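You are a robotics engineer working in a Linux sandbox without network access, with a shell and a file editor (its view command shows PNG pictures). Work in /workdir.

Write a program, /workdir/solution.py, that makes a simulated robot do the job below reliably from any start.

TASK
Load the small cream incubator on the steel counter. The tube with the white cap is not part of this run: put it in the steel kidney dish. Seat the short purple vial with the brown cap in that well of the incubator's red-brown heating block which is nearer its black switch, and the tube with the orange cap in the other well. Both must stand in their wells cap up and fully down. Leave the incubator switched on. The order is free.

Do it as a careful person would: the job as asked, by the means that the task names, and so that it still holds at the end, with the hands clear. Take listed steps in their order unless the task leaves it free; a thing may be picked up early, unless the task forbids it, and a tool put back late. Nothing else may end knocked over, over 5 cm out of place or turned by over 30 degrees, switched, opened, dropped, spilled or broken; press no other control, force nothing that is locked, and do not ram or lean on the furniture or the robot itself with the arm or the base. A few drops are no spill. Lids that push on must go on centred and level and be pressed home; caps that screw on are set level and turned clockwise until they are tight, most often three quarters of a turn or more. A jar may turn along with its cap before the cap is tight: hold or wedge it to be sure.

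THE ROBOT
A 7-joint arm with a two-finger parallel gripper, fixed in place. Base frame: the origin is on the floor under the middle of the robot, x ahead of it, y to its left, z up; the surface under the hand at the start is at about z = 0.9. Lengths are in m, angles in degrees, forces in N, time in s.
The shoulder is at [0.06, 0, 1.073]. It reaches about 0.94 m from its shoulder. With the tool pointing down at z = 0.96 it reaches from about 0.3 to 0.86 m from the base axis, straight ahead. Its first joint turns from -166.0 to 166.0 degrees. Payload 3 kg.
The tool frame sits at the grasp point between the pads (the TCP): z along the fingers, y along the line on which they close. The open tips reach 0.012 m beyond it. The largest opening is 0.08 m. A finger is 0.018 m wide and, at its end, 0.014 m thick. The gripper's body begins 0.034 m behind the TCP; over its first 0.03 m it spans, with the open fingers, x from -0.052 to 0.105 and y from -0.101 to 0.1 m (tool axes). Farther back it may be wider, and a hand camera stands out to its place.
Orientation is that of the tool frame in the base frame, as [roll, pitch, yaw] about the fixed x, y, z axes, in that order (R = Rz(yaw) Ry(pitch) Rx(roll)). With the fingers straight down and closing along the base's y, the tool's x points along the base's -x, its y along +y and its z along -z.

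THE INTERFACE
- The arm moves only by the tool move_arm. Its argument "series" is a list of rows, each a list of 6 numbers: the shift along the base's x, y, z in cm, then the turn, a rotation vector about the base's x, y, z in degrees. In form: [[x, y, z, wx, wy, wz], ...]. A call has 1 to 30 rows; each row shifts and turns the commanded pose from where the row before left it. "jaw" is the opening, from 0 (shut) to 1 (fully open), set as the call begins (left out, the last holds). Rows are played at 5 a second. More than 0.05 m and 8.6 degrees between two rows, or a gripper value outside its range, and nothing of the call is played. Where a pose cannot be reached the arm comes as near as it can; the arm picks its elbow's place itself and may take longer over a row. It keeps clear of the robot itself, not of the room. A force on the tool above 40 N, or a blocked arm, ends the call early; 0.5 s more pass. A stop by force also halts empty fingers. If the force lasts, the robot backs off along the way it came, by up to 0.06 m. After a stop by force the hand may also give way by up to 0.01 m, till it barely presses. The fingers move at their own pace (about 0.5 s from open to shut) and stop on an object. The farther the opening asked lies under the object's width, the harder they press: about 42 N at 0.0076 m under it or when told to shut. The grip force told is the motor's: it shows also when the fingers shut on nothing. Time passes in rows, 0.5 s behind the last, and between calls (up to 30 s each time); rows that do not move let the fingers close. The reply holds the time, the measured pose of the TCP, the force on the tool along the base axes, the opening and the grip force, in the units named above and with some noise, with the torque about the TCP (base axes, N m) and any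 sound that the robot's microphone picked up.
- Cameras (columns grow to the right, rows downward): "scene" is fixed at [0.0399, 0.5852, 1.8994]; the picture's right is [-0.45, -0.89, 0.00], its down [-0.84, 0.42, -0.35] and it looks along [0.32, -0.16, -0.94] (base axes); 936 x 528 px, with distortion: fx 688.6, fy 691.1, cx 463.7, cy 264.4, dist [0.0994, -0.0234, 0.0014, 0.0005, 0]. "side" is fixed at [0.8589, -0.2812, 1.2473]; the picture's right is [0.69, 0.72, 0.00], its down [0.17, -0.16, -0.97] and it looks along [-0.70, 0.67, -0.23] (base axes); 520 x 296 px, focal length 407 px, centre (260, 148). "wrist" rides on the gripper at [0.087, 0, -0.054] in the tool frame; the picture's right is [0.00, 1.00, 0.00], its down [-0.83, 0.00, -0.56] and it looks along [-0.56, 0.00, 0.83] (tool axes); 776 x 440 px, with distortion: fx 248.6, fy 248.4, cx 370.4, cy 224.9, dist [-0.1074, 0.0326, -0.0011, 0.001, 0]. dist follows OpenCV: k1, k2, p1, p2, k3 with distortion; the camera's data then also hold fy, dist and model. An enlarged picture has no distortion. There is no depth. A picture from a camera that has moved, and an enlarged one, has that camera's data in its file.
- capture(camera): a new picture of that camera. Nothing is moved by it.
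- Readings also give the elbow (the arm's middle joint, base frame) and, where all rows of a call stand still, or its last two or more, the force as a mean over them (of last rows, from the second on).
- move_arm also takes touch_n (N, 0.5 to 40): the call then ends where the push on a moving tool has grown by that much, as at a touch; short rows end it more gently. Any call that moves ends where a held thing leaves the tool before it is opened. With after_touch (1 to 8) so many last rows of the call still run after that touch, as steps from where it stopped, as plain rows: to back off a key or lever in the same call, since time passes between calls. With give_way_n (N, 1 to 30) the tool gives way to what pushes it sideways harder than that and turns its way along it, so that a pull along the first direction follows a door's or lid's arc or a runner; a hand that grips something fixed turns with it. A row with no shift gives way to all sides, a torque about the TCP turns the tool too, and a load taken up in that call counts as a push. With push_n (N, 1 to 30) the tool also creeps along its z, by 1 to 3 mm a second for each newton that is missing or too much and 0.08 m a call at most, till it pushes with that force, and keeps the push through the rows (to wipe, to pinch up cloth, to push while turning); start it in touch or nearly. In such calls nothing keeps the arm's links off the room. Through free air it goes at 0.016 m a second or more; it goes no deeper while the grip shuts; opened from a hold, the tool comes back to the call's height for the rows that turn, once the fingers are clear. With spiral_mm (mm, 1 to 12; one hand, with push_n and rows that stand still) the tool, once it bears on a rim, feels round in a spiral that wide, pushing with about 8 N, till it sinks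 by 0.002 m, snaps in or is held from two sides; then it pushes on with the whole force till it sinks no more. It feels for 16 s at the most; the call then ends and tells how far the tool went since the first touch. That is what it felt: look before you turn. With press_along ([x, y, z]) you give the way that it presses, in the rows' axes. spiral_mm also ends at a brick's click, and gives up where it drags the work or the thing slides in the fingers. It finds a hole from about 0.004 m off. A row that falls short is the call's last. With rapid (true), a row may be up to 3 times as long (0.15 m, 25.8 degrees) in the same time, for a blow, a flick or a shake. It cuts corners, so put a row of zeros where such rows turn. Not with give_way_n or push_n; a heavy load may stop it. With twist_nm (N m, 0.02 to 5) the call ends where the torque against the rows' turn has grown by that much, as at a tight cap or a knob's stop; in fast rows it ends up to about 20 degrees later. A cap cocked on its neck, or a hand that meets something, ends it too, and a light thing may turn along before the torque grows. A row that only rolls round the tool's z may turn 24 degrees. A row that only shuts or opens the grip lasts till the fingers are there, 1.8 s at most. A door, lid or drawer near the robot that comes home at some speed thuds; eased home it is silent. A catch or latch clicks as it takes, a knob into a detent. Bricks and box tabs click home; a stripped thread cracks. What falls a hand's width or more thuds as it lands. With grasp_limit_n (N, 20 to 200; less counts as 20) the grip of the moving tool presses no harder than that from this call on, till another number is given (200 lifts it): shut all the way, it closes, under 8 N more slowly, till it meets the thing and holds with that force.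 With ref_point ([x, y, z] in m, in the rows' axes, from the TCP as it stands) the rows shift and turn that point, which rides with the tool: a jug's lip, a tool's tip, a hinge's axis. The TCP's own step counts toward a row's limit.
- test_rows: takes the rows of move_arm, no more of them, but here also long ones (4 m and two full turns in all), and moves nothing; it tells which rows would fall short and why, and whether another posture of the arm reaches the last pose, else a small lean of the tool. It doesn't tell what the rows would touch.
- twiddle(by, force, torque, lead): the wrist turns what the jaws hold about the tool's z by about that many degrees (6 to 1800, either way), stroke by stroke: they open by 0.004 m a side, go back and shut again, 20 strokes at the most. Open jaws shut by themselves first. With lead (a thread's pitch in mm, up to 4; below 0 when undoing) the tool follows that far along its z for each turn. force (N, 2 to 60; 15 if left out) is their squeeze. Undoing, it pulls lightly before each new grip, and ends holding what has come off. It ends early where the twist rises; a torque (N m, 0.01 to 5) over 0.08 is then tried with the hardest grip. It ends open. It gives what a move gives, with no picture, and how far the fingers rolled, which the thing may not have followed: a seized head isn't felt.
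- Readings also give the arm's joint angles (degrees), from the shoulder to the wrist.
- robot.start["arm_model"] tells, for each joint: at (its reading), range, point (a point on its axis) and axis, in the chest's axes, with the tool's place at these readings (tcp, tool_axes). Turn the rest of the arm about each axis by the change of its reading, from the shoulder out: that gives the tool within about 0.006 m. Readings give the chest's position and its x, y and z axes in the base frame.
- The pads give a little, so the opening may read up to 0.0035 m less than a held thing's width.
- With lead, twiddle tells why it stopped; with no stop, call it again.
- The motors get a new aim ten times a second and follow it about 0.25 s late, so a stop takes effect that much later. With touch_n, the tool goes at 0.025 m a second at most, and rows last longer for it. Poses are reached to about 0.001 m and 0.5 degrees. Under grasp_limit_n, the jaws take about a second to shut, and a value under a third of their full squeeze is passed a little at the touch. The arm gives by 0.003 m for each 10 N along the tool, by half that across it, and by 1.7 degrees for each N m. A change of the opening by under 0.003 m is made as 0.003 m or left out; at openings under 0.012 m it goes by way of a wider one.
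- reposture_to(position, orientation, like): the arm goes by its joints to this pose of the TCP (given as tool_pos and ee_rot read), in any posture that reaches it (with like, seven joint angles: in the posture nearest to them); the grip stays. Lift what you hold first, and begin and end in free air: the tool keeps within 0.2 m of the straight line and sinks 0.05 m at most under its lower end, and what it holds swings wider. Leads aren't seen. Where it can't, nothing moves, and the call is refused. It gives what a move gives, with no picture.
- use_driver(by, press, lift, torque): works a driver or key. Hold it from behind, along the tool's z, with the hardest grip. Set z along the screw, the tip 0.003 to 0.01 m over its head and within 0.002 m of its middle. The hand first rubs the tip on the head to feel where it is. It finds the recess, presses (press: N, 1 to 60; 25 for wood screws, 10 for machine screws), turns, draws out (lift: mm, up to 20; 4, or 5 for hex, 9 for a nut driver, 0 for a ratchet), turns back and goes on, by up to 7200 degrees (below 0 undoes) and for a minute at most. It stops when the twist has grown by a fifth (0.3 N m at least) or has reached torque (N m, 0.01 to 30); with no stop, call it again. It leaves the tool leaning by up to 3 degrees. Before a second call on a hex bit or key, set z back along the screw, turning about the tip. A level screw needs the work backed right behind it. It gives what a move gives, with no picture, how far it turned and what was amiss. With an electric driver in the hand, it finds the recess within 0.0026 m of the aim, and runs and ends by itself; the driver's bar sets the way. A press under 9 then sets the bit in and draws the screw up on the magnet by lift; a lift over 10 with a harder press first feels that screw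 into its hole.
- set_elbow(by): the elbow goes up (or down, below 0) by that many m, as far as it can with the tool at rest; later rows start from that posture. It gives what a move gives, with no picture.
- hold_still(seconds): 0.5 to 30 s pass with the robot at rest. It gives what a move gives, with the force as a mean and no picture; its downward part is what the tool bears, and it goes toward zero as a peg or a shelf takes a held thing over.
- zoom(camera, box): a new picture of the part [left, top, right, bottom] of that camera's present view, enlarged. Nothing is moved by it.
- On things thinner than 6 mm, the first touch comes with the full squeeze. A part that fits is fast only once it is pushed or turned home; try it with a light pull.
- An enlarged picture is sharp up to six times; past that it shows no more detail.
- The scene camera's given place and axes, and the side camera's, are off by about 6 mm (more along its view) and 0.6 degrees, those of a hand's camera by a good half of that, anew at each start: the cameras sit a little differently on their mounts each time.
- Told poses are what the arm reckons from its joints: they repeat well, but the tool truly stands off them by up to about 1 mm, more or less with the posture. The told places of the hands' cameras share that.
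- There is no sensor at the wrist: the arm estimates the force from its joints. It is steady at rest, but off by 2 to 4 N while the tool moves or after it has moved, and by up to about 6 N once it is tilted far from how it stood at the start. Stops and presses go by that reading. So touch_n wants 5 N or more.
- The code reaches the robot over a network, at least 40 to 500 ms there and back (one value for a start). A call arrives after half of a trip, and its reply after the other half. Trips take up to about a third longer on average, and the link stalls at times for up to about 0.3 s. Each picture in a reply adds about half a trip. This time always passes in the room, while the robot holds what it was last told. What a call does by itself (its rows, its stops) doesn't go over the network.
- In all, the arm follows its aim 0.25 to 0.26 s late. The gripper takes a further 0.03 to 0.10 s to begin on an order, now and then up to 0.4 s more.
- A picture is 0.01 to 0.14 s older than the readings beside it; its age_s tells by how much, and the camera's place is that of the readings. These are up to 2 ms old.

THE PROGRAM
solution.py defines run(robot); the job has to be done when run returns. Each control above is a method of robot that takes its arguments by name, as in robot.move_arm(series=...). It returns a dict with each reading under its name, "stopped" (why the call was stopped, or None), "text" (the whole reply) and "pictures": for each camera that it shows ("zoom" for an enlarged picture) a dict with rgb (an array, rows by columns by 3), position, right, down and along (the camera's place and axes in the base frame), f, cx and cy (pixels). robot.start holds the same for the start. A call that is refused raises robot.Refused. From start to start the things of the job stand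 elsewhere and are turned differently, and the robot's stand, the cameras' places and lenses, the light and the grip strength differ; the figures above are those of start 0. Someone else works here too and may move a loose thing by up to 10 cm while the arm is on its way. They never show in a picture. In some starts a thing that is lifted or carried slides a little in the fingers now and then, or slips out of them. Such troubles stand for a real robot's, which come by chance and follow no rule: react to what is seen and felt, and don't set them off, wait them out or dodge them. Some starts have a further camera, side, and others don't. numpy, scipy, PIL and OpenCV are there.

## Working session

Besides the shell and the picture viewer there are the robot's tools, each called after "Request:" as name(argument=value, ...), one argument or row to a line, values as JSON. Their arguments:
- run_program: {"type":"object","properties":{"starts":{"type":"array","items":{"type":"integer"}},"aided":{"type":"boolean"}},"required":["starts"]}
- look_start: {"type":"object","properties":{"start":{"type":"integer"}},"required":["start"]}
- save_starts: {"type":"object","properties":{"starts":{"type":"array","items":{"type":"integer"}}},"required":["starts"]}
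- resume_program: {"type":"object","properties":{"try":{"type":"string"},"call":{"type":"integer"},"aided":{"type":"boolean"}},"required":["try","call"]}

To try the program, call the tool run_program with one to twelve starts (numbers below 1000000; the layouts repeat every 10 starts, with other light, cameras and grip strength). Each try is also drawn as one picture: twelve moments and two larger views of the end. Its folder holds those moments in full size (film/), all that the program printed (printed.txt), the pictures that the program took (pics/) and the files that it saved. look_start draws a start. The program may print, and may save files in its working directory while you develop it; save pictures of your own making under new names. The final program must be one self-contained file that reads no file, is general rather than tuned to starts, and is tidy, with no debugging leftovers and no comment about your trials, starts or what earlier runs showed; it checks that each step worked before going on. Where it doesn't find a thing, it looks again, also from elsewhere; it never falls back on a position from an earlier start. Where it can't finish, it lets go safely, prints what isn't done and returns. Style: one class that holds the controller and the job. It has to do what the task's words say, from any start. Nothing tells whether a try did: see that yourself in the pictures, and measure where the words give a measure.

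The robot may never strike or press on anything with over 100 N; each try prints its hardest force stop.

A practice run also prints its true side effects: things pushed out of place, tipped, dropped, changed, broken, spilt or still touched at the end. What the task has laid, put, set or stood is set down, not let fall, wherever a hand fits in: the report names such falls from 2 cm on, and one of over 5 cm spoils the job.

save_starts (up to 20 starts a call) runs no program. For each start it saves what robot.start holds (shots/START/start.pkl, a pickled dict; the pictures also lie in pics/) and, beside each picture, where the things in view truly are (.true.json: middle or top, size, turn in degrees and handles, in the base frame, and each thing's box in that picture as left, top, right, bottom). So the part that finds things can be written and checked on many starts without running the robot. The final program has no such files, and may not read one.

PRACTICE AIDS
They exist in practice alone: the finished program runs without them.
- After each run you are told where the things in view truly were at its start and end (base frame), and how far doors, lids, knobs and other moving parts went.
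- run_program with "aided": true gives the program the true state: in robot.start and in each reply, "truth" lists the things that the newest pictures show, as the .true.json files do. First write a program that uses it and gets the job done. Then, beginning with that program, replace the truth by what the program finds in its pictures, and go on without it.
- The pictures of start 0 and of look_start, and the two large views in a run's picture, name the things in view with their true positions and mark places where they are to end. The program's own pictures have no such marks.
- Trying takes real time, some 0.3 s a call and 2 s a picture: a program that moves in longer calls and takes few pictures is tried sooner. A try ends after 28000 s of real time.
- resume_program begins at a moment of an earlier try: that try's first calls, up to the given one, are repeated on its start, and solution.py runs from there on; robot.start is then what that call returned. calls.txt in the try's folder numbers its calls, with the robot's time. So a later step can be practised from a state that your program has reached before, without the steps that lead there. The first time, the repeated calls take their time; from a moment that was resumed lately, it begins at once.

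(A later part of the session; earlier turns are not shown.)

Request:
run_program(
  starts=[20,22,23,24],
  aided=true,
)

```text
start 20: the program ran to its end; ended at 182 s after 125 calls; force stops 0; side effects: none; picture: runs/010_start20/film.png
truly, at the start (base frame, m): counterweight tube middle [0.283, 0.672, 0.956], turned -135.0 degrees; kidney dish middle [0.391, 0.233, 0.921], turned 178.0 degrees; spore test vial middle [0.298, 0.53, 0.926], turned 121.0 degrees; incubator left well top [0.269, 0.694, 0.92], turned -45.0 degrees; cell fluid tube middle [0.141, 0.438, 0.908], turned -45.0 degrees; incubator right well top [0.312, 0.651, 0.92], turned -45.0 degrees; incubator switch middle [0.217, 0.669, 0.953], turned to -12.0 degrees (shut -12.0, open 12.0); dryer door middle [0.774, 0.044, 1.06], turned to 0.0 degrees (shut 0.0, open 105.0); sealer arm middle [0.614, 0.517, 1.048], turned to -24.0 degrees (shut -24.0, open 0.0)
truly, at the end (base frame, m): counterweight tube middle [0.391, 0.25, 0.912], turned -92.0 degrees; kidney dish middle [0.391, 0.234, 0.921], turned 178.0 degrees; spore test vial middle [0.269, 0.694, 0.946], turned 140.0 degrees; incubator left well top [0.269, 0.694, 0.92], turned -45.0 degrees; cell fluid tube middle [0.312, 0.65, 0.96], turned 175.0 degrees; incubator right well top [0.312, 0.651, 0.92], turned -45.0 degrees; incubator switch middle [0.217, 0.67, 0.953], turned to 12.0 degrees (shut -12.0, open 12.0); sealing time slider middle [0.472, 0.642, 1.008], slid to 0.012 (shut 0.0, open 0.024); spore incubator middle [0.276, 0.658, 0.924], turned -45.0 degrees; autoclave program dial middle [-0.032, 0.654, 1.155], turned to 0.0 degrees (shut 0.0, open 140.0); autoclave start key middle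 [-0.019, 0.65, 1.065], slid to -0.0 (shut 0.0, open 0.003); autoclave stop key middle [-0.019, 0.65, 1.03], slid to -0.0 (shut 0.0, open 0.003); sealer arm middle [0.614, 0.517, 1.048], turned to -24.0 degrees (shut -24.0, open 0.0); autoclave switch middle [-0.02, 0.649, 0.971], turned to 12.0 degrees (shut -12.0, open 12.0); heat sealer middle [0.539, 0.483, 0.95], turned -45.0 degrees; autoclave lock lever middle [-0.114, 0.704, 1.115], turned to 0.0 degrees (shut 0.0, open 90.0)
truly, parts that move: incubator switch turns from -12 (shut) to 12 (open) degrees: -12 at the start, -12 to 12 on the way, 12 at the end; dryer door turns from 0 (shut) to 105 (open) degrees: 0 at the start, 0 to 0 on the way, 0 at the end; sealer arm turns from -24 (shut) to 0 (open) degrees: -24 at the start, -24 to -24 on the way, -24 at the end; sealing time slider slides from 0 (shut) to 24 (open) mm: 12 at the start, 12 to 12 on the way, 12 at the end; autoclave start key slides from 0 (shut) to 3 (open) mm: -0 at the start, -0 to -0 on the way, -0 at the end; autoclave program dial turns from 0 (shut) to 140 (open) degrees: 0 at the start, 0 to 0 on the way, 0 at the end; autoclave stop key slides from 0 (shut) to 3 (open) mm: -0 at the start, -0 to -0 on the way, -0 at the end; autoclave switch turns from -12 (shut) to 12 (open) degrees: 12 at the start, 12 to 12 on the way, 12 at the end
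{'the white-capped tube is in the dish': True, 'the incubator is on': True, 'the vial is in its well': np.True_, 'the orange-capped tube is in its well': np.True_}

start 22: the program ran to its end; ended at 340 s after 196 calls; force stops 0; side effects: none; picture: runs/010_start22/film.png
truly, at the start (base frame, m): counterweight tube middle [0.626, 0.375, 0.956], turned -180.0 degrees; kidney dish middle [0.397, 0.074, 0.921], turned -11.0 degrees; spore test vial middle [0.34, 0.197, 0.926], turned 93.0 degrees; incubator left well top [0.631, 0.4, 0.92], turned -90.0 degrees; cell fluid tube middle [0.36, 0.31, 0.908], turned -90.0 degrees; incubator right well top [0.631, 0.34, 0.92], turned -90.0 degrees; incubator switch middle [0.577, 0.42, 0.953], turned to -12.0 degrees (shut -12.0, open 12.0); sealer arm middle [0.75, 0.031, 1.048], turned to -24.0 degrees (shut -24.0, open 0.0); sealing time slider middle [0.738, 0.22, 1.008], slid to 0.012 (shut 0.0, open 0.024); heat sealer middle [0.673, 0.06, 0.95], turned -90.0 degrees
truly, at the end (base frame, m): counterweight tube middle [0.395, 0.056, 0.912], turned 80.0 degrees; kidney dish middle [0.397, 0.072, 0.921], turned -11.0 degrees; spore test vial middle [0.34, 0.197, 0.926], turned 93.0 degrees; incubator left well top [0.631, 0.4, 0.92], turned -90.0 degrees; cell fluid tube middle [0.631, 0.338, 0.96], turned 140.0 degrees; incubator right well top [0.631, 0.34, 0.92], turned -90.0 degrees; incubator switch middle [0.578, 0.42, 0.953], turned to 12.0 degrees (shut -12.0, open 12.0); spore incubator middle [0.61, 0.37, 0.924], turned -90.0 degrees; sealing time slider middle [0.738, 0.22, 1.008], slid to 0.012 (shut 0.0, open 0.024); autoclave program dial middle [0.389, 0.585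, 1.155], turned to 0.0 degrees (shut 0.0, open 140.0); autoclave start key middle [0.397, 0.573, 1.065], slid to -0.0 (shut 0.0, open 0.003); autoclave stop key middle [0.397, 0.573, 1.03], slid to -0.0 (shut 0.0, open 0.003); autoclave switch middle [0.395, 0.573, 0.971], turned to 12.0 degrees (shut -12.0, open 12.0); sealer arm middle [0.75, 0.031, 1.048], turned to -24.0 degrees (shut -24.0, open 0.0); heat sealer middle [0.673, 0.06, 0.95], turned -90.0 degrees
truly, parts that move: incubator switch turns from -12 (shut) to 12 (open) degrees: -12 at the start, -12 to 12 on the way, 12 at the end; sealer arm turns from -24 (shut) to 0 (open) degrees: -24 at the start, -24 to -24 on the way, -24 at the end; sealing time slider slides from 0 (shut) to 24 (open) mm: 12 at the start, 12 to 12 on the way, 12 at the end; autoclave start key slides from 0 (shut) to 3 (open) mm: -0 at the start, -0 to -0 on the way, -0 at the end; autoclave program dial turns from 0 (shut) to 140 (open) degrees: 0 at the start, 0 to 0 on the way, 0 at the end; autoclave stop key slides from 0 (shut) to 3 (open) mm: -0 at the start, -0 to -0 on the way, -0 at the end; autoclave switch turns from -12 (shut) to 12 (open) degrees: 12 at the start, 12 to 12 on the way, 12 at the end; autoclave lock lever turns from 0 (shut) to 90 (open) degrees: 0 at the start, 0 to 0 on the way, 0 at the end
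{'the white-capped tube is in the dish': True, 'the incubator is on': True, 'the vial is in its well': False, 'the orange-capped tube is in its well': np.True_}

start 23: the program ran to its end; ended at 691 s after 485 calls; force stops 2, the hardest at 44 N; side effects: none; picture: runs/010_start23/film.png
truly, at the start (base frame, m): counterweight tube middle [0.726, 0.275, 0.956], turned -180.0 degrees; kidney dish middle [0.44, -0.141, 0.921], turned 88.0 degrees; spore test vial middle [0.416, 0.177, 0.926], turned 39.0 degrees; incubator left well top [0.731, 0.3, 0.92], turned -90.0 degrees; cell fluid tube middle [0.46, 0.21, 0.908], turned -90.0 degrees; incubator right well top [0.731, 0.24, 0.92], turned -90.0 degrees; incubator switch middle [0.676, 0.32, 0.953], turned to -12.0 degrees (shut -12.0, open 12.0); autoclave program dial middle [0.489, 0.485, 1.155], turned to 0.0 degrees (shut 0.0, open 140.0); autoclave lock lever middle [0.467, 0.578, 1.115], turned to 0.0 degrees (shut 0.0, open 90.0); autoclave start key middle [0.496, 0.473, 1.065], slid to -0.0 (shut 0.0, open 0.003); autoclave stop key middle [0.496, 0.473, 1.03], slid to -0.0 (shut 0.0, open 0.003); autoclave switch middle [0.495, 0.473, 0.971], turned to 12.0 degrees (shut -12.0, open 12.0); autoclave door middle [0.494, 0.723, 1.09], turned to 0.0 degrees (shut 0.0, open 105.0)
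truly, at the end (base frame, m): counterweight tube middle [0.457, -0.142, 0.912], turned 178.0 degrees; kidney dish middle [0.441, -0.141, 0.921], turned 88.0 degrees; spore test vial middle [0.731, 0.3, 0.946], turned 58.0 degrees; incubator left well top [0.73, 0.3, 0.92], turned -90.0 degrees; cell fluid tube middle [0.729, 0.238, 0.96], turned 143.0 degrees; incubator right well top [0.73, 0.24, 0.92], turned -90.0 degrees; incubator switch middle [0.676, 0.32, 0.953], turned to 12.0 degrees (shut -12.0, open 12.0); spore incubator middle [0.709, 0.27, 0.924], turned -90.0 degrees; sealing time slider middle [0.838, 0.12, 1.008], slid to 0.012 (shut 0.0, open 0.024); autoclave program dial middle [0.489, 0.485, 1.155], turned to 0.0 degrees (shut 0.0, open 140.0); autoclave start key middle [0.496, 0.473, 1.065], slid to -0.0 (shut 0.0, open 0.003); autoclave stop key middle [0.496, 0.473, 1.03], slid to -0.0 (shut 0.0, open 0.003); sealer arm middle [0.85, -0.069, 1.048], turned to -24.0 degrees (shut -24.0, open 0.0); autoclave switch middle [0.495, 0.473, 0.971], turned to 12.0 degrees (shut -12.0, open 12.0); heat sealer middle [0.773, -0.04, 0.95], turned -90.0 degrees; autoclave lock lever middle [0.467, 0.578, 1.115], turned to 0.0 degrees (shut 0.0, open 90.0)
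truly, parts that move: incubator switch turns from -12 (shut) to 12 (open) degrees: -12 at the start, -12 to 12 on the way, 12 at the end; autoclave program dial turns from 0 (shut) to 140 (open) degrees: 0 at the start, 0 to 0 on the way, 0 at the end; autoclave lock lever turns from 0 (shut) to 90 (open) degrees: 0 at the start, 0 to 0 on the way, 0 at the end; autoclave start key slides from 0 (shut) to 3 (open) mm: -0 at the start, -0 to -0 on the way, -0 at the end; autoclave stop key slides from 0 (shut) to 3 (open) mm: -0 at the start, -0 to -0 on the way, -0 at the end; autoclave switch turns from -12 (shut) to 12 (open) degrees: 12 at the start, 12 to 12 on the way, 12 at the end; autoclave door turns from 0 (shut) to 105 (open) degrees: 0 at the start, 0 to 0 on the way, 0 at the end; sealing time slider slides from 0 (shut) to 24 (open) mm: 12 at the start, 12 to 12 on the way, 12 at the end
Setback: stopped in row 5: the arm was blocked; the commanded pose is now the measured one.
Setback: stopped in row 5: the arm was blocked; the commanded pose is now the measured one.
Setback: stopped in row 2: the arm was blocked (forearm on something outside); the commanded pose is now the measured one.
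Setback: stopped in row 5: the arm was blocked; the commanded pose is now the measured one.
Setback: stopped in row 5: the arm was blocked (forearm on something outside); the commanded pose is now the measured one.
Setback: stopped in row 2: the arm was blocked; the commanded pose is now the measured one.
Setback: the fingers met something above the tube with the orange cap.
Setback: stopped in row 3: the force on the tool passed its limit at 40 N (the readings are from after the stop); the commanded pose is now the measured one.
Setback: stopped in row 3: the force on the tool passed its limit at 44 N (the readings are from after the stop); the commanded pose is now the measured one.
{'the white-capped tube is in the dish': True, 'the incubator is on': True, 'the vial is in its well': np.True_, 'the orange-capped tube is in its well': np.True_}

start 24: the program ran to its end; ended at 857 s after 724 calls; force stops 0; side effects: none; picture: runs/010_start24/film.png
truly, at the start (base frame, m): counterweight tube middle [0.626, 0.375, 0.956], turned -180.0 degrees; kidney dish middle [0.412, 0.133, 0.921], turned -77.0 degrees; spore test vial middle [0.33, 0.365, 0.926], turned 175.0 degrees; incubator left well top [0.631, 0.4, 0.92], turned -90.0 degrees; cell fluid tube middle [0.36, 0.31, 0.908], turned -90.0 degrees; incubator right well top [0.631, 0.34, 0.92], turned -90.0 degrees; incubator switch middle [0.576, 0.42, 0.953], turned to -12.0 degrees (shut -12.0, open 12.0); autoclave program dial middle [0.389, 0.585, 1.155], turned to 0.0 degrees (shut 0.0, open 140.0); autoclave start key middle [0.396, 0.573, 1.065], slid to -0.0 (shut 0.0, open 0.003); autoclave stop key middle [0.396, 0.573, 1.03], slid to -0.0 (shut 0.0, open 0.003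); autoclave switch middle [0.395, 0.573, 0.971], turned to 12.0 degrees (shut -12.0, open 12.0); autoclave lock lever middle [0.367, 0.678, 1.115], turned to 0.0 degrees (shut 0.0, open 90.0)
truly, at the end (base frame, m): counterweight tube middle [0.394, 0.131, 0.912], turned -169.0 degrees; kidney dish middle [0.411, 0.133, 0.921], turned -77.0 degrees; spore test vial middle [0.632, 0.4, 0.946], turned -174.0 degrees; incubator left well top [0.631, 0.4, 0.92], turned -90.0 degrees; cell fluid tube middle [0.631, 0.34, 0.96], turned 176.0 degrees; incubator right well top [0.631, 0.34, 0.92], turned -90.0 degrees; incubator switch middle [0.578, 0.42, 0.953], turned to 12.0 degrees (shut -12.0, open 12.0); sealing time slider middle [0.738, 0.22, 1.008], slid to 0.012 (shut 0.0, open 0.024); spore incubator middle [0.61, 0.37, 0.924], turned -90.0 degrees; autoclave program dial middle [0.389, 0.585, 1.155], turned to 0.0 degrees (shut 0.0, open 140.0); sealer arm middle [0.75, 0.031, 1.048], turned to -24.0 degrees (shut -24.0, open 0.0); autoclave start key middle [0.396, 0.573, 1.065], slid to -0.0 (shut 0.0, open 0.003); autoclave stop key middle [0.396, 0.573, 1.03], slid to -0.0 (shut 0.0, open 0.003); heat sealer middle [0.673, 0.06, 0.95], turned -90.0 degrees; autoclave switch middle [0.395, 0.573, 0.971], turned to 12.0 degrees (shut -12.0, open 12.0)
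truly, parts that move: incubator switch turns from -12 (shut) to 12 (open) degrees: -12 at the start, -12 to 12 on the way, 12 at the end; autoclave program dial turns from 0 (shut) to 140 (open) degrees: 0 at the start, 0 to 0 on the way, 0 at the end; autoclave start key slides from 0 (shut) to 3 (open) mm: -0 at the start, -0 to -0 on the way, -0 at the end; autoclave stop key slides from 0 (shut) to 3 (open) mm: -0 at the start, -0 to -0 on the way, -0 at the end; autoclave switch turns from -12 (shut) to 12 (open) degrees: 12 at the start, 12 to 12 on the way, 12 at the end; autoclave lock lever turns from 0 (shut) to 90 (open) degrees: 0 at the start, 0 to 0 on the way, 0 at the end; sealing time slider slides from 0 (shut) to 24 (open) mm: 12 at the start, 12 to 12 on the way, 12 at the end; sealer arm turns from -24 (shut) to 0 (open) degrees: -24 at the start, -24 to -24 on the way, -24 at the end
Setback: the purple vial slipped out of the fingers.
Setback: the tube with the orange cap slipped out of the fingers.
{'the white-capped tube is in the dish': True, 'the incubator is on': True, 'the vial is in its well': np.True_, 'the orange-capped tube is in its well': np.True_}
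```

```bash
cd /workdir; ls runs | tail -20; ls runs/010_start22; wc -l runs/010_start*/log.txt; cat build.sh; wc -l src/*.py
```

```text
006_start5
006_start6
006_start7
006_start8
006_start9
007_start9
008_start9
009_start20
009_start21
009_start22
009_start23
009_start24
009_start25
009_start26
009_start27
009_start28
010_start20
010_start22
010_start23
010_start24
calls.txt
film
film.png
log.txt
p000.pkl
p001.pkl
p002.pkl
p003.pkl
p004.pkl
p005.pkl
p006.pkl
p007.pkl
p008.pkl
p009.pkl
p010.pkl
p011.pkl
p012.pkl
p013.pkl
p014.pkl
p015.pkl
p016.pkl
p017.pkl
p018.pkl
p019.pkl
p020.pkl
p021.pkl
p022.pkl
p023.pkl
p024.pkl
p025.pkl
p026.pkl
p027.pkl
p028.pkl
p029.pkl
p030.pkl
p031.pkl
p032.pkl
p033.pkl
p034.pkl
p035.pkl
p036.pkl
p037.pkl
p038.pkl
p039.pkl
p040.pkl
p041.pkl
p042.pkl
p043.pkl
p044.pkl
p045.pkl
p046.pkl
p047.pkl
p048.pkl
p049.pkl
p050.pkl
p051.pkl
p052.pkl
p053.pkl
p054.pkl
p055.pkl
p056.pkl
p057.pkl
p058.pkl
pics
printed.txt
solution.py
   227 runs/010_start20/log.txt
   343 runs/010_start22/log.txt
   874 runs/010_start23/log.txt
  1344 runs/010_start24/log.txt
  2788 total
#!/bin/bash
# usage: build.sh [extra files]   (none: the final program)
cd /workdir; cat src/head.py src/geo_fn.py src/arm.py src/eye.py src/find.py src/job.py "$@" > solution.py; python -m py_compile solution.py && wc -l solution.py
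  182 src/arm.py
   55 src/eye.py
  184 src/find.py
  286 src/geo_fn.py
  122 src/head.py
  310 src/job.py
 1139 total
```

```bash
cd /workdir; cat src/head.py src/geo_fn.py
```

```text
"""Load the incubator: white-capped tube into the dish, vial and orange-capped tube into the wells, power on.

All planning is done in the bench frame: its origin lies on the counter under the middle of the
incubator, x points toward the wall, y toward the switch's side, z up. Lengths in m, angles in degrees.
"""
from collections import namedtuple

import cv2
import numpy as np
from scipy.spatial.transform import Rotation

UP = np.array([0.0, 0.0, 1.0])
DOWN = np.diag([-1.0, 1.0, -1.0])

Rod = namedtuple("Rod", "name length radius cap_radius cap_length body cap well")
WHITE = Rod("tube with the white cap", 0.080, 0.0079, 0.0089, 0.0143, "beige", "white", None)
VIAL = Rod("purple vial", 0.052, 0.0066, 0.0080, 0.0154, "purple", "brown", (0.021, 0.030))
ORANGE = Rod("tube with the orange cap", 0.080, 0.0079, 0.0089, 0.0143, "beige", "orange", (0.021, -0.030))
RODS = (WHITE, VIAL, ORANGE)

Lie = namedtuple("Lie", "foot axis")  # where a rod is: the middle of its bottom, and the way to its cap
Pose = namedtuple("Pose", "position axes")
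View = namedtuple("View", "colour origin axes focal centre")  # colour: see colour_of; NaN where the fingers are

BLOCK_TOP, WELL_FLOOR = 0.048, 0.020
SWITCH_ON_END = np.array([-0.018, 0.050, 0.057])
DISPLAY, DISPLAY_FRAME = np.array([-0.0477, -0.0181, -0.0581, 0.0223, 0.0492]), 0.0029
BEVEL = 0.0008
FOOT_EDGES, LABEL_EDGES, NECK_EDGES, CAP_EDGES = slice(0, 14), slice(14, 26), slice(26, 30), slice(30, 40)
DISH_RIM, DISH_FLOOR = 0.042, 0.004
DISH_RADIUS, DISH_ARC = 0.1195, 43.7  # of its middle line
DISH_OUTER, DISH_INNER, DISH_BED = 0.040, 0.0355, 0.026  # half widths of its rim and of its floor
DISH_RIM_EDGES = 70  # how many segments of its outline run round the top
LOOKOUTS = [(-0.22, -0.30), (-0.19, -0.03), (-0.01, -0.12), (-0.20, -0.45), (0.04, 0.03), (0.0, -0.30)]
LAY_BY = [(-0.19, -0.06), (-0.19, 0.0), (-0.19, -0.12), (-0.15, -0.03), (-0.23, -0.09)]

# Colours in the terms of colour_of: lowest, highest, and how far they may stray beyond that.
COLOURS = {
    "red-brown": ((0, 0.40, 0.25), (9, 1.0, 0.9), (1, 0.12, 0.12)),
    "orange": ((0, 0.42, 0.30), (9, 0.75, 1.3), (1, 0.10, 0.12)),
    "brown": ((0, 0.24, 0.20), (9, 0.45, 0.50), (1, 0.07, 0.08)),
    "purple": ((0, 0.15, -1.0), (9, 0.9, -0.30), (1, 0.08, 0.10)),
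    "beige": ((4.1, 0.065, 0.09), (9, 0.18, 0.22), (0.4, 0.03, 0.04)),
    "white": ((4.1, -0.03, -0.03), (9, 0.06, 0.06), (0.5, 0.06, 0.05)),
}
CREAM = (5.0, 0.022, 0.062)  # the incubator's case, which sets the white balance
SEEN = 0.52  # the score from which a rod counts as found

# What stands on the counter, as boxes: x from, x to, y from, y to, top.
SURFACES = [
    (-0.070, 0.070, -0.070, 0.070, BLOCK_TOP),  # incubator
    (-0.050, -0.018, 0.038, 0.062, 0.060),  # its switch
    (-0.065, 0.200, -0.470, -0.188, 0.062),  # sealer table
]
FURNITURE = SURFACES + [
    (-0.260, 0.500, 0.150, 0.700, 0.600),  # autoclave
    (-0.160, 0.250, 0.120, 0.150, 0.060),  # its brackets
    (0.095, 0.210, -0.500, -0.125, 0.160),  # sealer
    (0.095, 0.210, -0.540, -0.230, 0.250),  # its arm
    (-0.120, 0.500, -1.000, -0.640, 0.450),  # drying cabinet
    (-0.200, -0.120, -0.740, -0.660, 0.040),  # needle guide
    (0.320, 0.500, -1.000, 0.700, 0.900),  # wall
]
MAP_CORNER, MAP_CELL, MAP_SHAPE = np.array([-0.6, -1.0]), 0.002, (850, 550)

# The hand behind its fingers, as boxes in the tool frame: low corner, high corner.
HAND = [
    ((-0.022, -0.101, -0.050), (0.022, 0.101, -0.036)),
    ((-0.030, -0.101, -0.130), (0.030, 0.101, -0.050)),
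    ((-0.052, -0.040, -0.090), (-0.030, 0.040, -0.046)),
    ((0.070, -0.014, -0.090), (0.107, 0.014, -0.048)),
    ((0.030, -0.014, -0.110), (0.090, 0.014, -0.075)),
    ((-0.055, -0.055, -0.270), (0.055, 0.055, -0.110)),
]
WRIST_CAMERA = np.array([0.087, 0.0, -0.054])
YAWS = range(-60, 200, 30)
STILL = [0.0] * 6
FULL_GAP, GRIP_FORCE, TOUCH_FORCE = 0.08, 30, 6


class Setback(Exception):
    """A step did not work out; the job goes on from what the cameras then show."""


def unit(vector):
    vector = np.asarray(vector, float)
    return vector / np.maximum(np.linalg.norm(vector, axis=-1, keepdims=True), 1e-9)


def rotation(vector):
    return Rotation.from_rotvec(vector, degrees=True).as_matrix()


def turn_between(axes, goal):
    return Rotation.from_matrix(goal @ axes.T).as_rotvec(degrees=True)


def heading(vector):
    return np.degrees(np.arctan2(vector[1], vector[0]))


def hand_axes(yaw, lean_x=0.0, lean_y=0.0):
    """Tool axes of a hand that points down, is turned by yaw and then leant about a level axis."""
    return rotation([lean_x, lean_y, 0]) @ rotation(yaw * UP) @ DOWN


def box_points(low, high, step=0.01):
    ticks = [np.linspace(a, b, int(np.ceil((b - a) / step)) + 1) for a, b in zip(low, high)]
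    return np.stack(np.meshgrid(*ticks), -1).reshape(-1, 3)


def finger_points(gap):
    """Points of the two fingers in the tool frame, one array each."""
    finger = box_points((-0.009, 0.0, -0.036), (0.009, 0.014, 0.012), 0.006)
    finger[:, 1] = gap / 2 + finger[:, 1] * (1 + 23 * (0.012 - finger[:, 2]))
    return finger, finger * [1, -1, 1]


def along(rod, lie, count=9):
    """Points on a rod's axis, from its foot to its top."""
    return lie.foot + np.linspace(0, rod.length, count)[:, None] * lie.axis


def colour_of(rgb):
    """Brightness, red over green and green over blue, as logarithms: shade leaves the last two alone."""
    red, green, blue = np.moveaxis(np.log(np.float32(rgb) + 6), -1, 0)
    return np.stack([(red + green + blue) / 3, red - green, green - blue], -1)


def remount(view, error):
    """A view as it is when the camera sits off its told place by this shift and turn."""
    return view._replace(origin=view.origin + view.axes @ error[:3], axes=view.axes @ rotation(error[3:]))


def project(view, points):
    seen = (points - view.origin) @ view.axes
    return view.centre + view.focal * seen[..., :2] / np.maximum(seen[..., 2:], 1e-3)


def sample(image, pixels):
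    """An image's values at an array of pixel positions; NaN outside it."""
    flat = np.float32(pixels).reshape(-1, 2)
    padded = np.resize(flat, (len(flat) // 1000 + 1, 1000, 2))
    values = cv2.remap(image, padded, None, cv2.INTER_LINEAR, borderValue=[np.nan] * 4)
    return values.reshape(-1, *image.shape[2:])[:len(flat)].reshape(*pixels.shape[:-1], *image.shape[2:])


def blank_out(view, points):
    """Mark the part of a view that these points span as unknown."""
    cv2.fillConvexPoly(view.colour, cv2.convexHull(np.int32(project(view, points))), [np.nan] * 3)


def level_grid(centre, reach, cell):
    """A square grid of points at the centre's height; columns run along x, rows along y."""
    ticks = np.arange(-round(reach / cell), round(reach / cell) + 1) * cell
    return centre + np.stack([*np.meshgrid(ticks, ticks), np.zeros((len(ticks),) * 2)], -1)


def placed(points, x, y, yaw):
    return points @ rotation(yaw * UP).T + [x, y, 0]


def segments(corners, step=0.005):
    """A chain of points, cut into short segments."""
    chain = np.vstack([np.linspace(a, b, int(np.linalg.norm(b - a) / step) + 2)[:-1]
                       for a, b in zip(corners, corners[1:])] + [corners[-1]])
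    return np.stack([chain[:-1], chain[1:]], 1)


def find_edges(view, outline, reach, darker):
    """Look across each segment of an outline for a step in colour.

    Gives the steps' pixels, the segments' normals in metres per pixel, and the steps' strengths (NaN if hidden).
    """
    ends = project(view, outline)
    tangent = unit(ends[:, 1] - ends[:, 0])
    normal = np.c_[-tangent[:, 1], tangent[:, 0]]
    scale = view.focal / np.maximum((outline.mean(1) - view.origin) @ view.axes[:, 2], 0.01)
    shares = np.linspace(-1, 1, 41)
    offsets = shares * (reach * scale)[:, None]
    width = np.maximum(1.0, scale * max(0.0002, reach / 12))[:, None]
    base = ends[:, :1] + np.linspace(0.05, 0.95, 10)[:, None] * (ends[:, 1:] - ends[:, :1])
    sides = [sample(view.colour, base[:, None] + (offsets + side * width)[..., None, None] * normal[:, None, None]).mean(2)
             for side in (1, -1)]
    step = sides[0] - sides[1]
    strength = np.maximum(-step[..., 0], 0) if darker else np.linalg.norm(step * [1, 2, 2], axis=-1)
    best = np.argmax(np.nan_to_num(strength) * np.exp(-shares ** 2), axis=1)
    rows = np.arange(len(best))
    found = np.where(np.isnan(strength[:, 20]), np.nan, strength[rows, best])
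    return ends.mean(1) + offsets[rows, best, None] * normal, normal / scale[:, None], found


def fit(outline, guess, spread, views, reaches, darker=False, with_mount=False):
    """Fit a model to the edges in some views; give its parameters and the share of its visible outline that was met.

    outline(parameters, view) gives the model's edges as segments. Each parameter is held to its guess
    by its spread. With a mount, the last six parameters are the camera's mounting error.
    """
    def seen(parameters, view):
        view = remount(view, parameters[-6:]) if with_mount else view
        return view, outline(parameters, view)

    def misses(parameters):
        middles = np.vstack([project(*seen(parameters, view)).mean(1) for view in views])
        return np.sum((middles - pixels) * normals, axis=1)

    guess, spread = np.asarray(guess, float), np.asarray(spread, float)
    parameters = guess.copy()
    for reach in reaches:
        found = [find_edges(*seen(parameters, view), reach, darker) for view in views]
        pixels, normals, strength = (np.concatenate(part) for part in zip(*found))
        trust = np.nan_to_num(strength ** 2 / (strength ** 2 + 0.06 ** 2))
        slopes = np.column_stack([100 * (misses(parameters + 0.01 * step) - misses(parameters)) for step in np.diag(spread)])
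        for _ in range(4):
            miss = misses(parameters)
            weighted = slopes.T * trust / (miss ** 2 + (reach / 4) ** 2)
            parameters = parameters - spread * np.linalg.solve(
                weighted @ slopes + np.eye(len(guess)), weighted @ miss + (parameters - guess) / spread)
    visible = ~np.isnan(strength)
    met = trust * (np.abs(misses(parameters)) < reaches[-1] / 3)
    return parameters, met.sum() / max(visible.sum(), 0.4 * len(visible))


def softened(view, size, point):
    """A view without the details under this size at the distance of a point."""
    pixels = size * view.focal / np.linalg.norm(point - view.origin)
    return view._replace(colour=cv2.GaussianBlur(view.colour, (0, 0), max(pixels, 0.3)))


def likeness(colour, name):
    """How well colours agree with a named one, from 0 to 1."""
    low, high, give = np.float32(COLOURS[name])
    return np.exp(-np.sum(((colour - np.clip(colour, low, high)) / give) ** 2, axis=-1))


def search_level(view, centre, reach, outline, red=np.zeros((0, 3))):
    """Try a level pattern at every place and turn; give the best score and its x, y and yaw.

    The picture should be darker on the right of each segment of the outline, and red-brown at the red points.
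    """
    cell = max(0.002, reach / 200)
    grid = level_grid(centre, reach, cell)
    colour = sample(softened(view, cell, centre).colour, project(view, grid))
    slope = np.nan_to_num(np.stack(np.gradient(colour[..., 0])[::-1], -1))
    slope /= np.sqrt(np.sum(slope ** 2, -1, keepdims=True) + 0.04 ** 2)
    layers = np.float32(np.dstack([slope, np.nan_to_num(likeness(colour, "red-brown"))]))
    points = np.vstack([outline.mean(1), red])
    weights = np.vstack([unit(np.cross(UP, outline[:, 1] - outline[:, 0])) / len(outline), np.tile(UP, (len(red), 1)) / max(len(red), 1)])
    half = int(np.linalg.norm(points[:, :2], axis=1).max() / cell) + 1
    best = -np.inf, None
    for yaw in range(0, 360, 4):
        kernels = np.zeros((2 * half + 1, 2 * half + 1, 3), np.float32)
        columns, rows = np.int32(np.round(placed(points, 0, 0, yaw)[:, :2].T / cell)) + half
        np.add.at(kernels, (rows, columns), placed(weights, 0, 0, yaw))
        score = sum(cv2.filter2D(layers[..., i], -1, kernels[..., i], borderType=cv2.BORDER_CONSTANT) for i in range(3))
        if score.max() > best[0]:
            best = score.max(), np.array([*grid.reshape(-1, 3)[score.argmax(), :2], yaw])
    return best


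def rectangle(x0, x1, y0, y1, z):
    return np.array([[x0, y0, z], [x0, y1, z], [x1, y1, z], [x1, y0, z], [x0, y0, z]])


def dish_rim(dish, half_width=DISH_OUTER, height=DISH_RIM):
    """A contour of the dish, which is a band of even width round an arc, as a clockwise chain of points."""
    def ray(angles):
        return np.c_[-np.sin(np.radians(angles)), -np.cos(np.radians(angles)), np.zeros(len(angles))]

    arc = ray(np.linspace(-DISH_ARC, DISH_ARC, 21))
    end = DISH_RADIUS * arc[-1] + half_width * ray(DISH_ARC + np.arange(12, 180, 12))
    chain = np.vstack([(DISH_RADIUS + half_width) * arc, end, (DISH_RADIUS - half_width) * arc[::-1], end[::-1] * [-1, 1, 1]])
    return placed(np.vstack([chain, chain[0]]) + [0, DISH_RADIUS, height], *dish)


def dish_outline(dish, _view=None):
    """The upper and the lower edge of the dish's inner wall, which is darker than its rim and its floor."""
    return np.vstack([segments(dish_rim(dish, DISH_INNER), 1), segments(dish_rim(dish, DISH_BED, DISH_FLOOR)[::-1], 1)])


def dish_score(dish, view):
    """How much darker the dish's wall is than its rim and floor where they are in view, from -1 to 1."""
    outline = dish_outline(dish)
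    leftward = 0.002 * unit(np.cross(UP, outline[:, 1] - outline[:, 0]))
    soft = softened(view, 0.0007, outline[0, 0])
    left, right = (sample(soft.colour, project(soft, outline.mean(1) + side * leftward))[:, 0] for side in (1, -1))
    return np.nansum(np.tanh((left - right) / 0.2)) / max(np.sum(~np.isnan(left - right)), 0.25 * len(outline))


def incubator_pattern():
    """The darker patches on the incubator's top, and points on its heating block."""
    patches = [DISPLAY, (-0.049, -0.013, 0.039, 0.063, BLOCK_TOP), (0.009, 0.070, -0.069, 0.069, BLOCK_TOP)]
    return np.vstack([segments(rectangle(*patch)) for patch in patches]), box_points((0.036, -0.064, 0), (0.064, 0.064, 0))


def display_outline(parameters, _view=None):
    """Both edges of the display's black frame, each running with the black on the same side."""
    x, y, z, yaw = parameters[:4]
    outer = rectangle(*DISPLAY)
    inner = rectangle(*(DISPLAY + np.array([1, -1, 1, -1, 0]) * DISPLAY_FRAME))[::-1]
    return placed(np.vstack([segments(outer), segments(inner)]), x, y, yaw) + z * UP


def in_block(points):
    return (points[..., 2] < BLOCK_TOP) & np.all(np.abs(points[..., :2]) < 0.069, axis=-1)


def rod_outline(rod, lie, eye):
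    """A rod's outline from an eye, for one lie or many, as segments: see FOOT_EDGES and the like for their order."""
    foot, axis = (np.asarray(part)[..., None, None, :] for part in lie)
    height = np.sum((eye - foot) * axis, axis=-1, keepdims=True)
    near = unit(eye - foot - height * axis)
    side = np.cross(axis, near)
    neck = rod.length - rod.cap_length

    def pairs(values):
        return np.stack([values[:-1], values[1:]], 1)[..., None]

    def flanks(start, end, radius, count):
        stations = pairs(np.linspace(start + 0.0015, end - 0.0015, count + 1))
        return [foot + stations * axis + radius * side, foot + stations[:, ::-1] * axis - radius * side]

    def arc(station, radius, way, far_side):
        angles = pairs(way * np.radians(np.linspace(-50, 50, 5)))
        return foot + station * axis + radius * (np.where(far_side, -1, 1) * np.cos(angles) * near + np.sin(angles) * side)

    return np.concatenate([
        arc(0, rod.radius - BEVEL, 1, height < 0), *flanks(0, 0.45 * neck, rod.radius, 5),
        *flanks(0.45 * neck, neck, rod.radius, 6), arc(neck, rod.cap_radius, -1, False),
        *flanks(neck, rod.length, rod.cap_radius, 3), arc(rod.length, rod.cap_radius - BEVEL, -1, height > rod.length)], -3)


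def covered(rod, lie, outline, eye):
    """Which segments of a rod's outline are down in the block, and which behind its own cap."""
    middles = outline.mean(-2)
    cap = (lie.foot + (rod.length - rod.cap_length + 0.003) * lie.axis - eye)[..., None, :]
    behind = np.linalg.norm(np.cross(cap, unit(middles - eye)), axis=-1) < rod.cap_radius
    behind[..., NECK_EDGES.start:] = False
    return in_block(middles + 0.002 * UP), behind


def rod_score(rod, lies, view, margin, unseen):
    """How well the colours this far inside and outside a rod's outline suit it, from 0 to 1, for each of many lies.

    What is out of the picture or behind a finger counts as `unseen`.
    """
    outline = rod_outline(rod, lies, view.origin)
    middles = outline.mean(-2)
    outward = margin * unit(np.cross(middles - view.origin, outline[..., 1, :] - outline[..., 0, :]))
    inside, outside = (sample(view.colour, project(view, middles + sign * outward)) for sign in (-1, 1))
    difference = np.sum(((inside - outside) * np.float32([1, 2, 2])) ** 2, axis=-1)
    edge = difference / (difference + 0.08 ** 2) * (1 - 0.7 * likeness(outside, rod.body))
    body = likeness(inside, rod.body)
    body_or_label = np.maximum(body, 0.8 * likeness(inside, "white"))
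    sunk, behind = covered(rod, lies, outline, view.origin)
    score = 1.0
    for part, suits in ((FOOT_EDGES, body), (LABEL_EDGES, body_or_label), (CAP_EDGES, likeness(inside, rod.cap)),
                        (NECK_EDGES, body_or_label * likeness(outside, rod.cap))):
        values = np.select([sunk, behind], [0.6, 0.35], np.nan_to_num(suits * edge, nan=unseen))[..., part]
        score = score * values.mean(-1) ** 0.25
    return score


def shifted(rod, lies, steps, axes):
    """Lies moved by steps: shifts along these axes, then turns about them through the rod's middle."""
    turns = Rotation.from_rotvec((steps[..., 3:] @ axes.T).reshape(-1, 3), degrees=True)
    axis = turns.apply(np.broadcast_to(lies.axis, steps[..., 3:].shape).reshape(-1, 3).copy()).reshape(steps[..., 3:].shape)
    return Lie(lies.foot + rod.length / 2 * (lies.axis - axis) + steps[..., :3] @ axes.T, axis)


def match_rod(rod, lies, spreads, odds, view, unseen, axes=np.eye(3)):
    """Of many lies, each with its freedom to move and its odds, find the one that suits a view best: (score, lie)."""
    if not len(odds):
        return 0.0, None
    soft = softened(view, 0.0004, lies.foot.mean(0))
    scores = odds * rod_score(rod, lies, soft, 0.004, unseen)
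    chosen = []
    while len(chosen) < 12 and scores.max() > 0:
        best = scores.argmax()
        chosen.append(best)
        scores[(np.linalg.norm(lies.foot - lies.foot[best], axis=1) < 0.007)
               & (lies.axis @ lies.axis[best] > 0.96) & (odds == odds[best])] = 0
    if not chosen:
        return 0.0, None
    seeds, spreads, odds = Lie(lies.foot[chosen, None], lies.axis[chosen, None]), spreads[chosen, None], odds[chosen, None]
    steps, rows = np.zeros((len(chosen), 1, 6)), np.arange(len(chosen))
    noise = np.random.default_rng(0)
    for margin in (0.003, 0.0025, 0.002, 0.0015, 0.0012, 0.001, 0.001):
        trials = steps + spreads * margin / 0.005 * noise.normal(size=(80, 6)) * np.linspace(0, 1.5, 80)[:, None]
        scores = odds * rod_score(rod, shifted(rod, seeds, trials, axes), soft, margin, unseen)
        best = np.argmax(scores - 0.01 * np.sum((trials / spreads) ** 2, axis=-1), axis=1)
        steps, scores = trials[rows, best, None], scores[rows, best]
    best = scores.argmax()
    lie = Lie(*(part[best, 0] for part in shifted(rod, seeds, steps, axes)))
    return scores[best], fit_rod(rod, lie, view, spreads[best, 0], axes)


def fit_rod(rod, lie, view, spread, axes):
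    """Bring a rod's lie onto the edges close by in a view."""
    in_sight = ~np.any(covered(rod, lie, rod_outline(rod, lie, view.origin), view.origin), axis=0)
    steps, _ = fit(lambda steps, _: rod_outline(rod, shifted(rod, lie, steps, axes), view.origin)[in_sight],
                   np.zeros(6), spread, [view], (0.0015, 0.001, 0.001))
    return shifted(rod, lie, steps, axes)


def overlap(rod, lie, other, other_lie):
    return np.linalg.norm(along(rod, lie, 17)[:, None] - along(other, other_lie, 17), axis=-1).min() < 0.009
```

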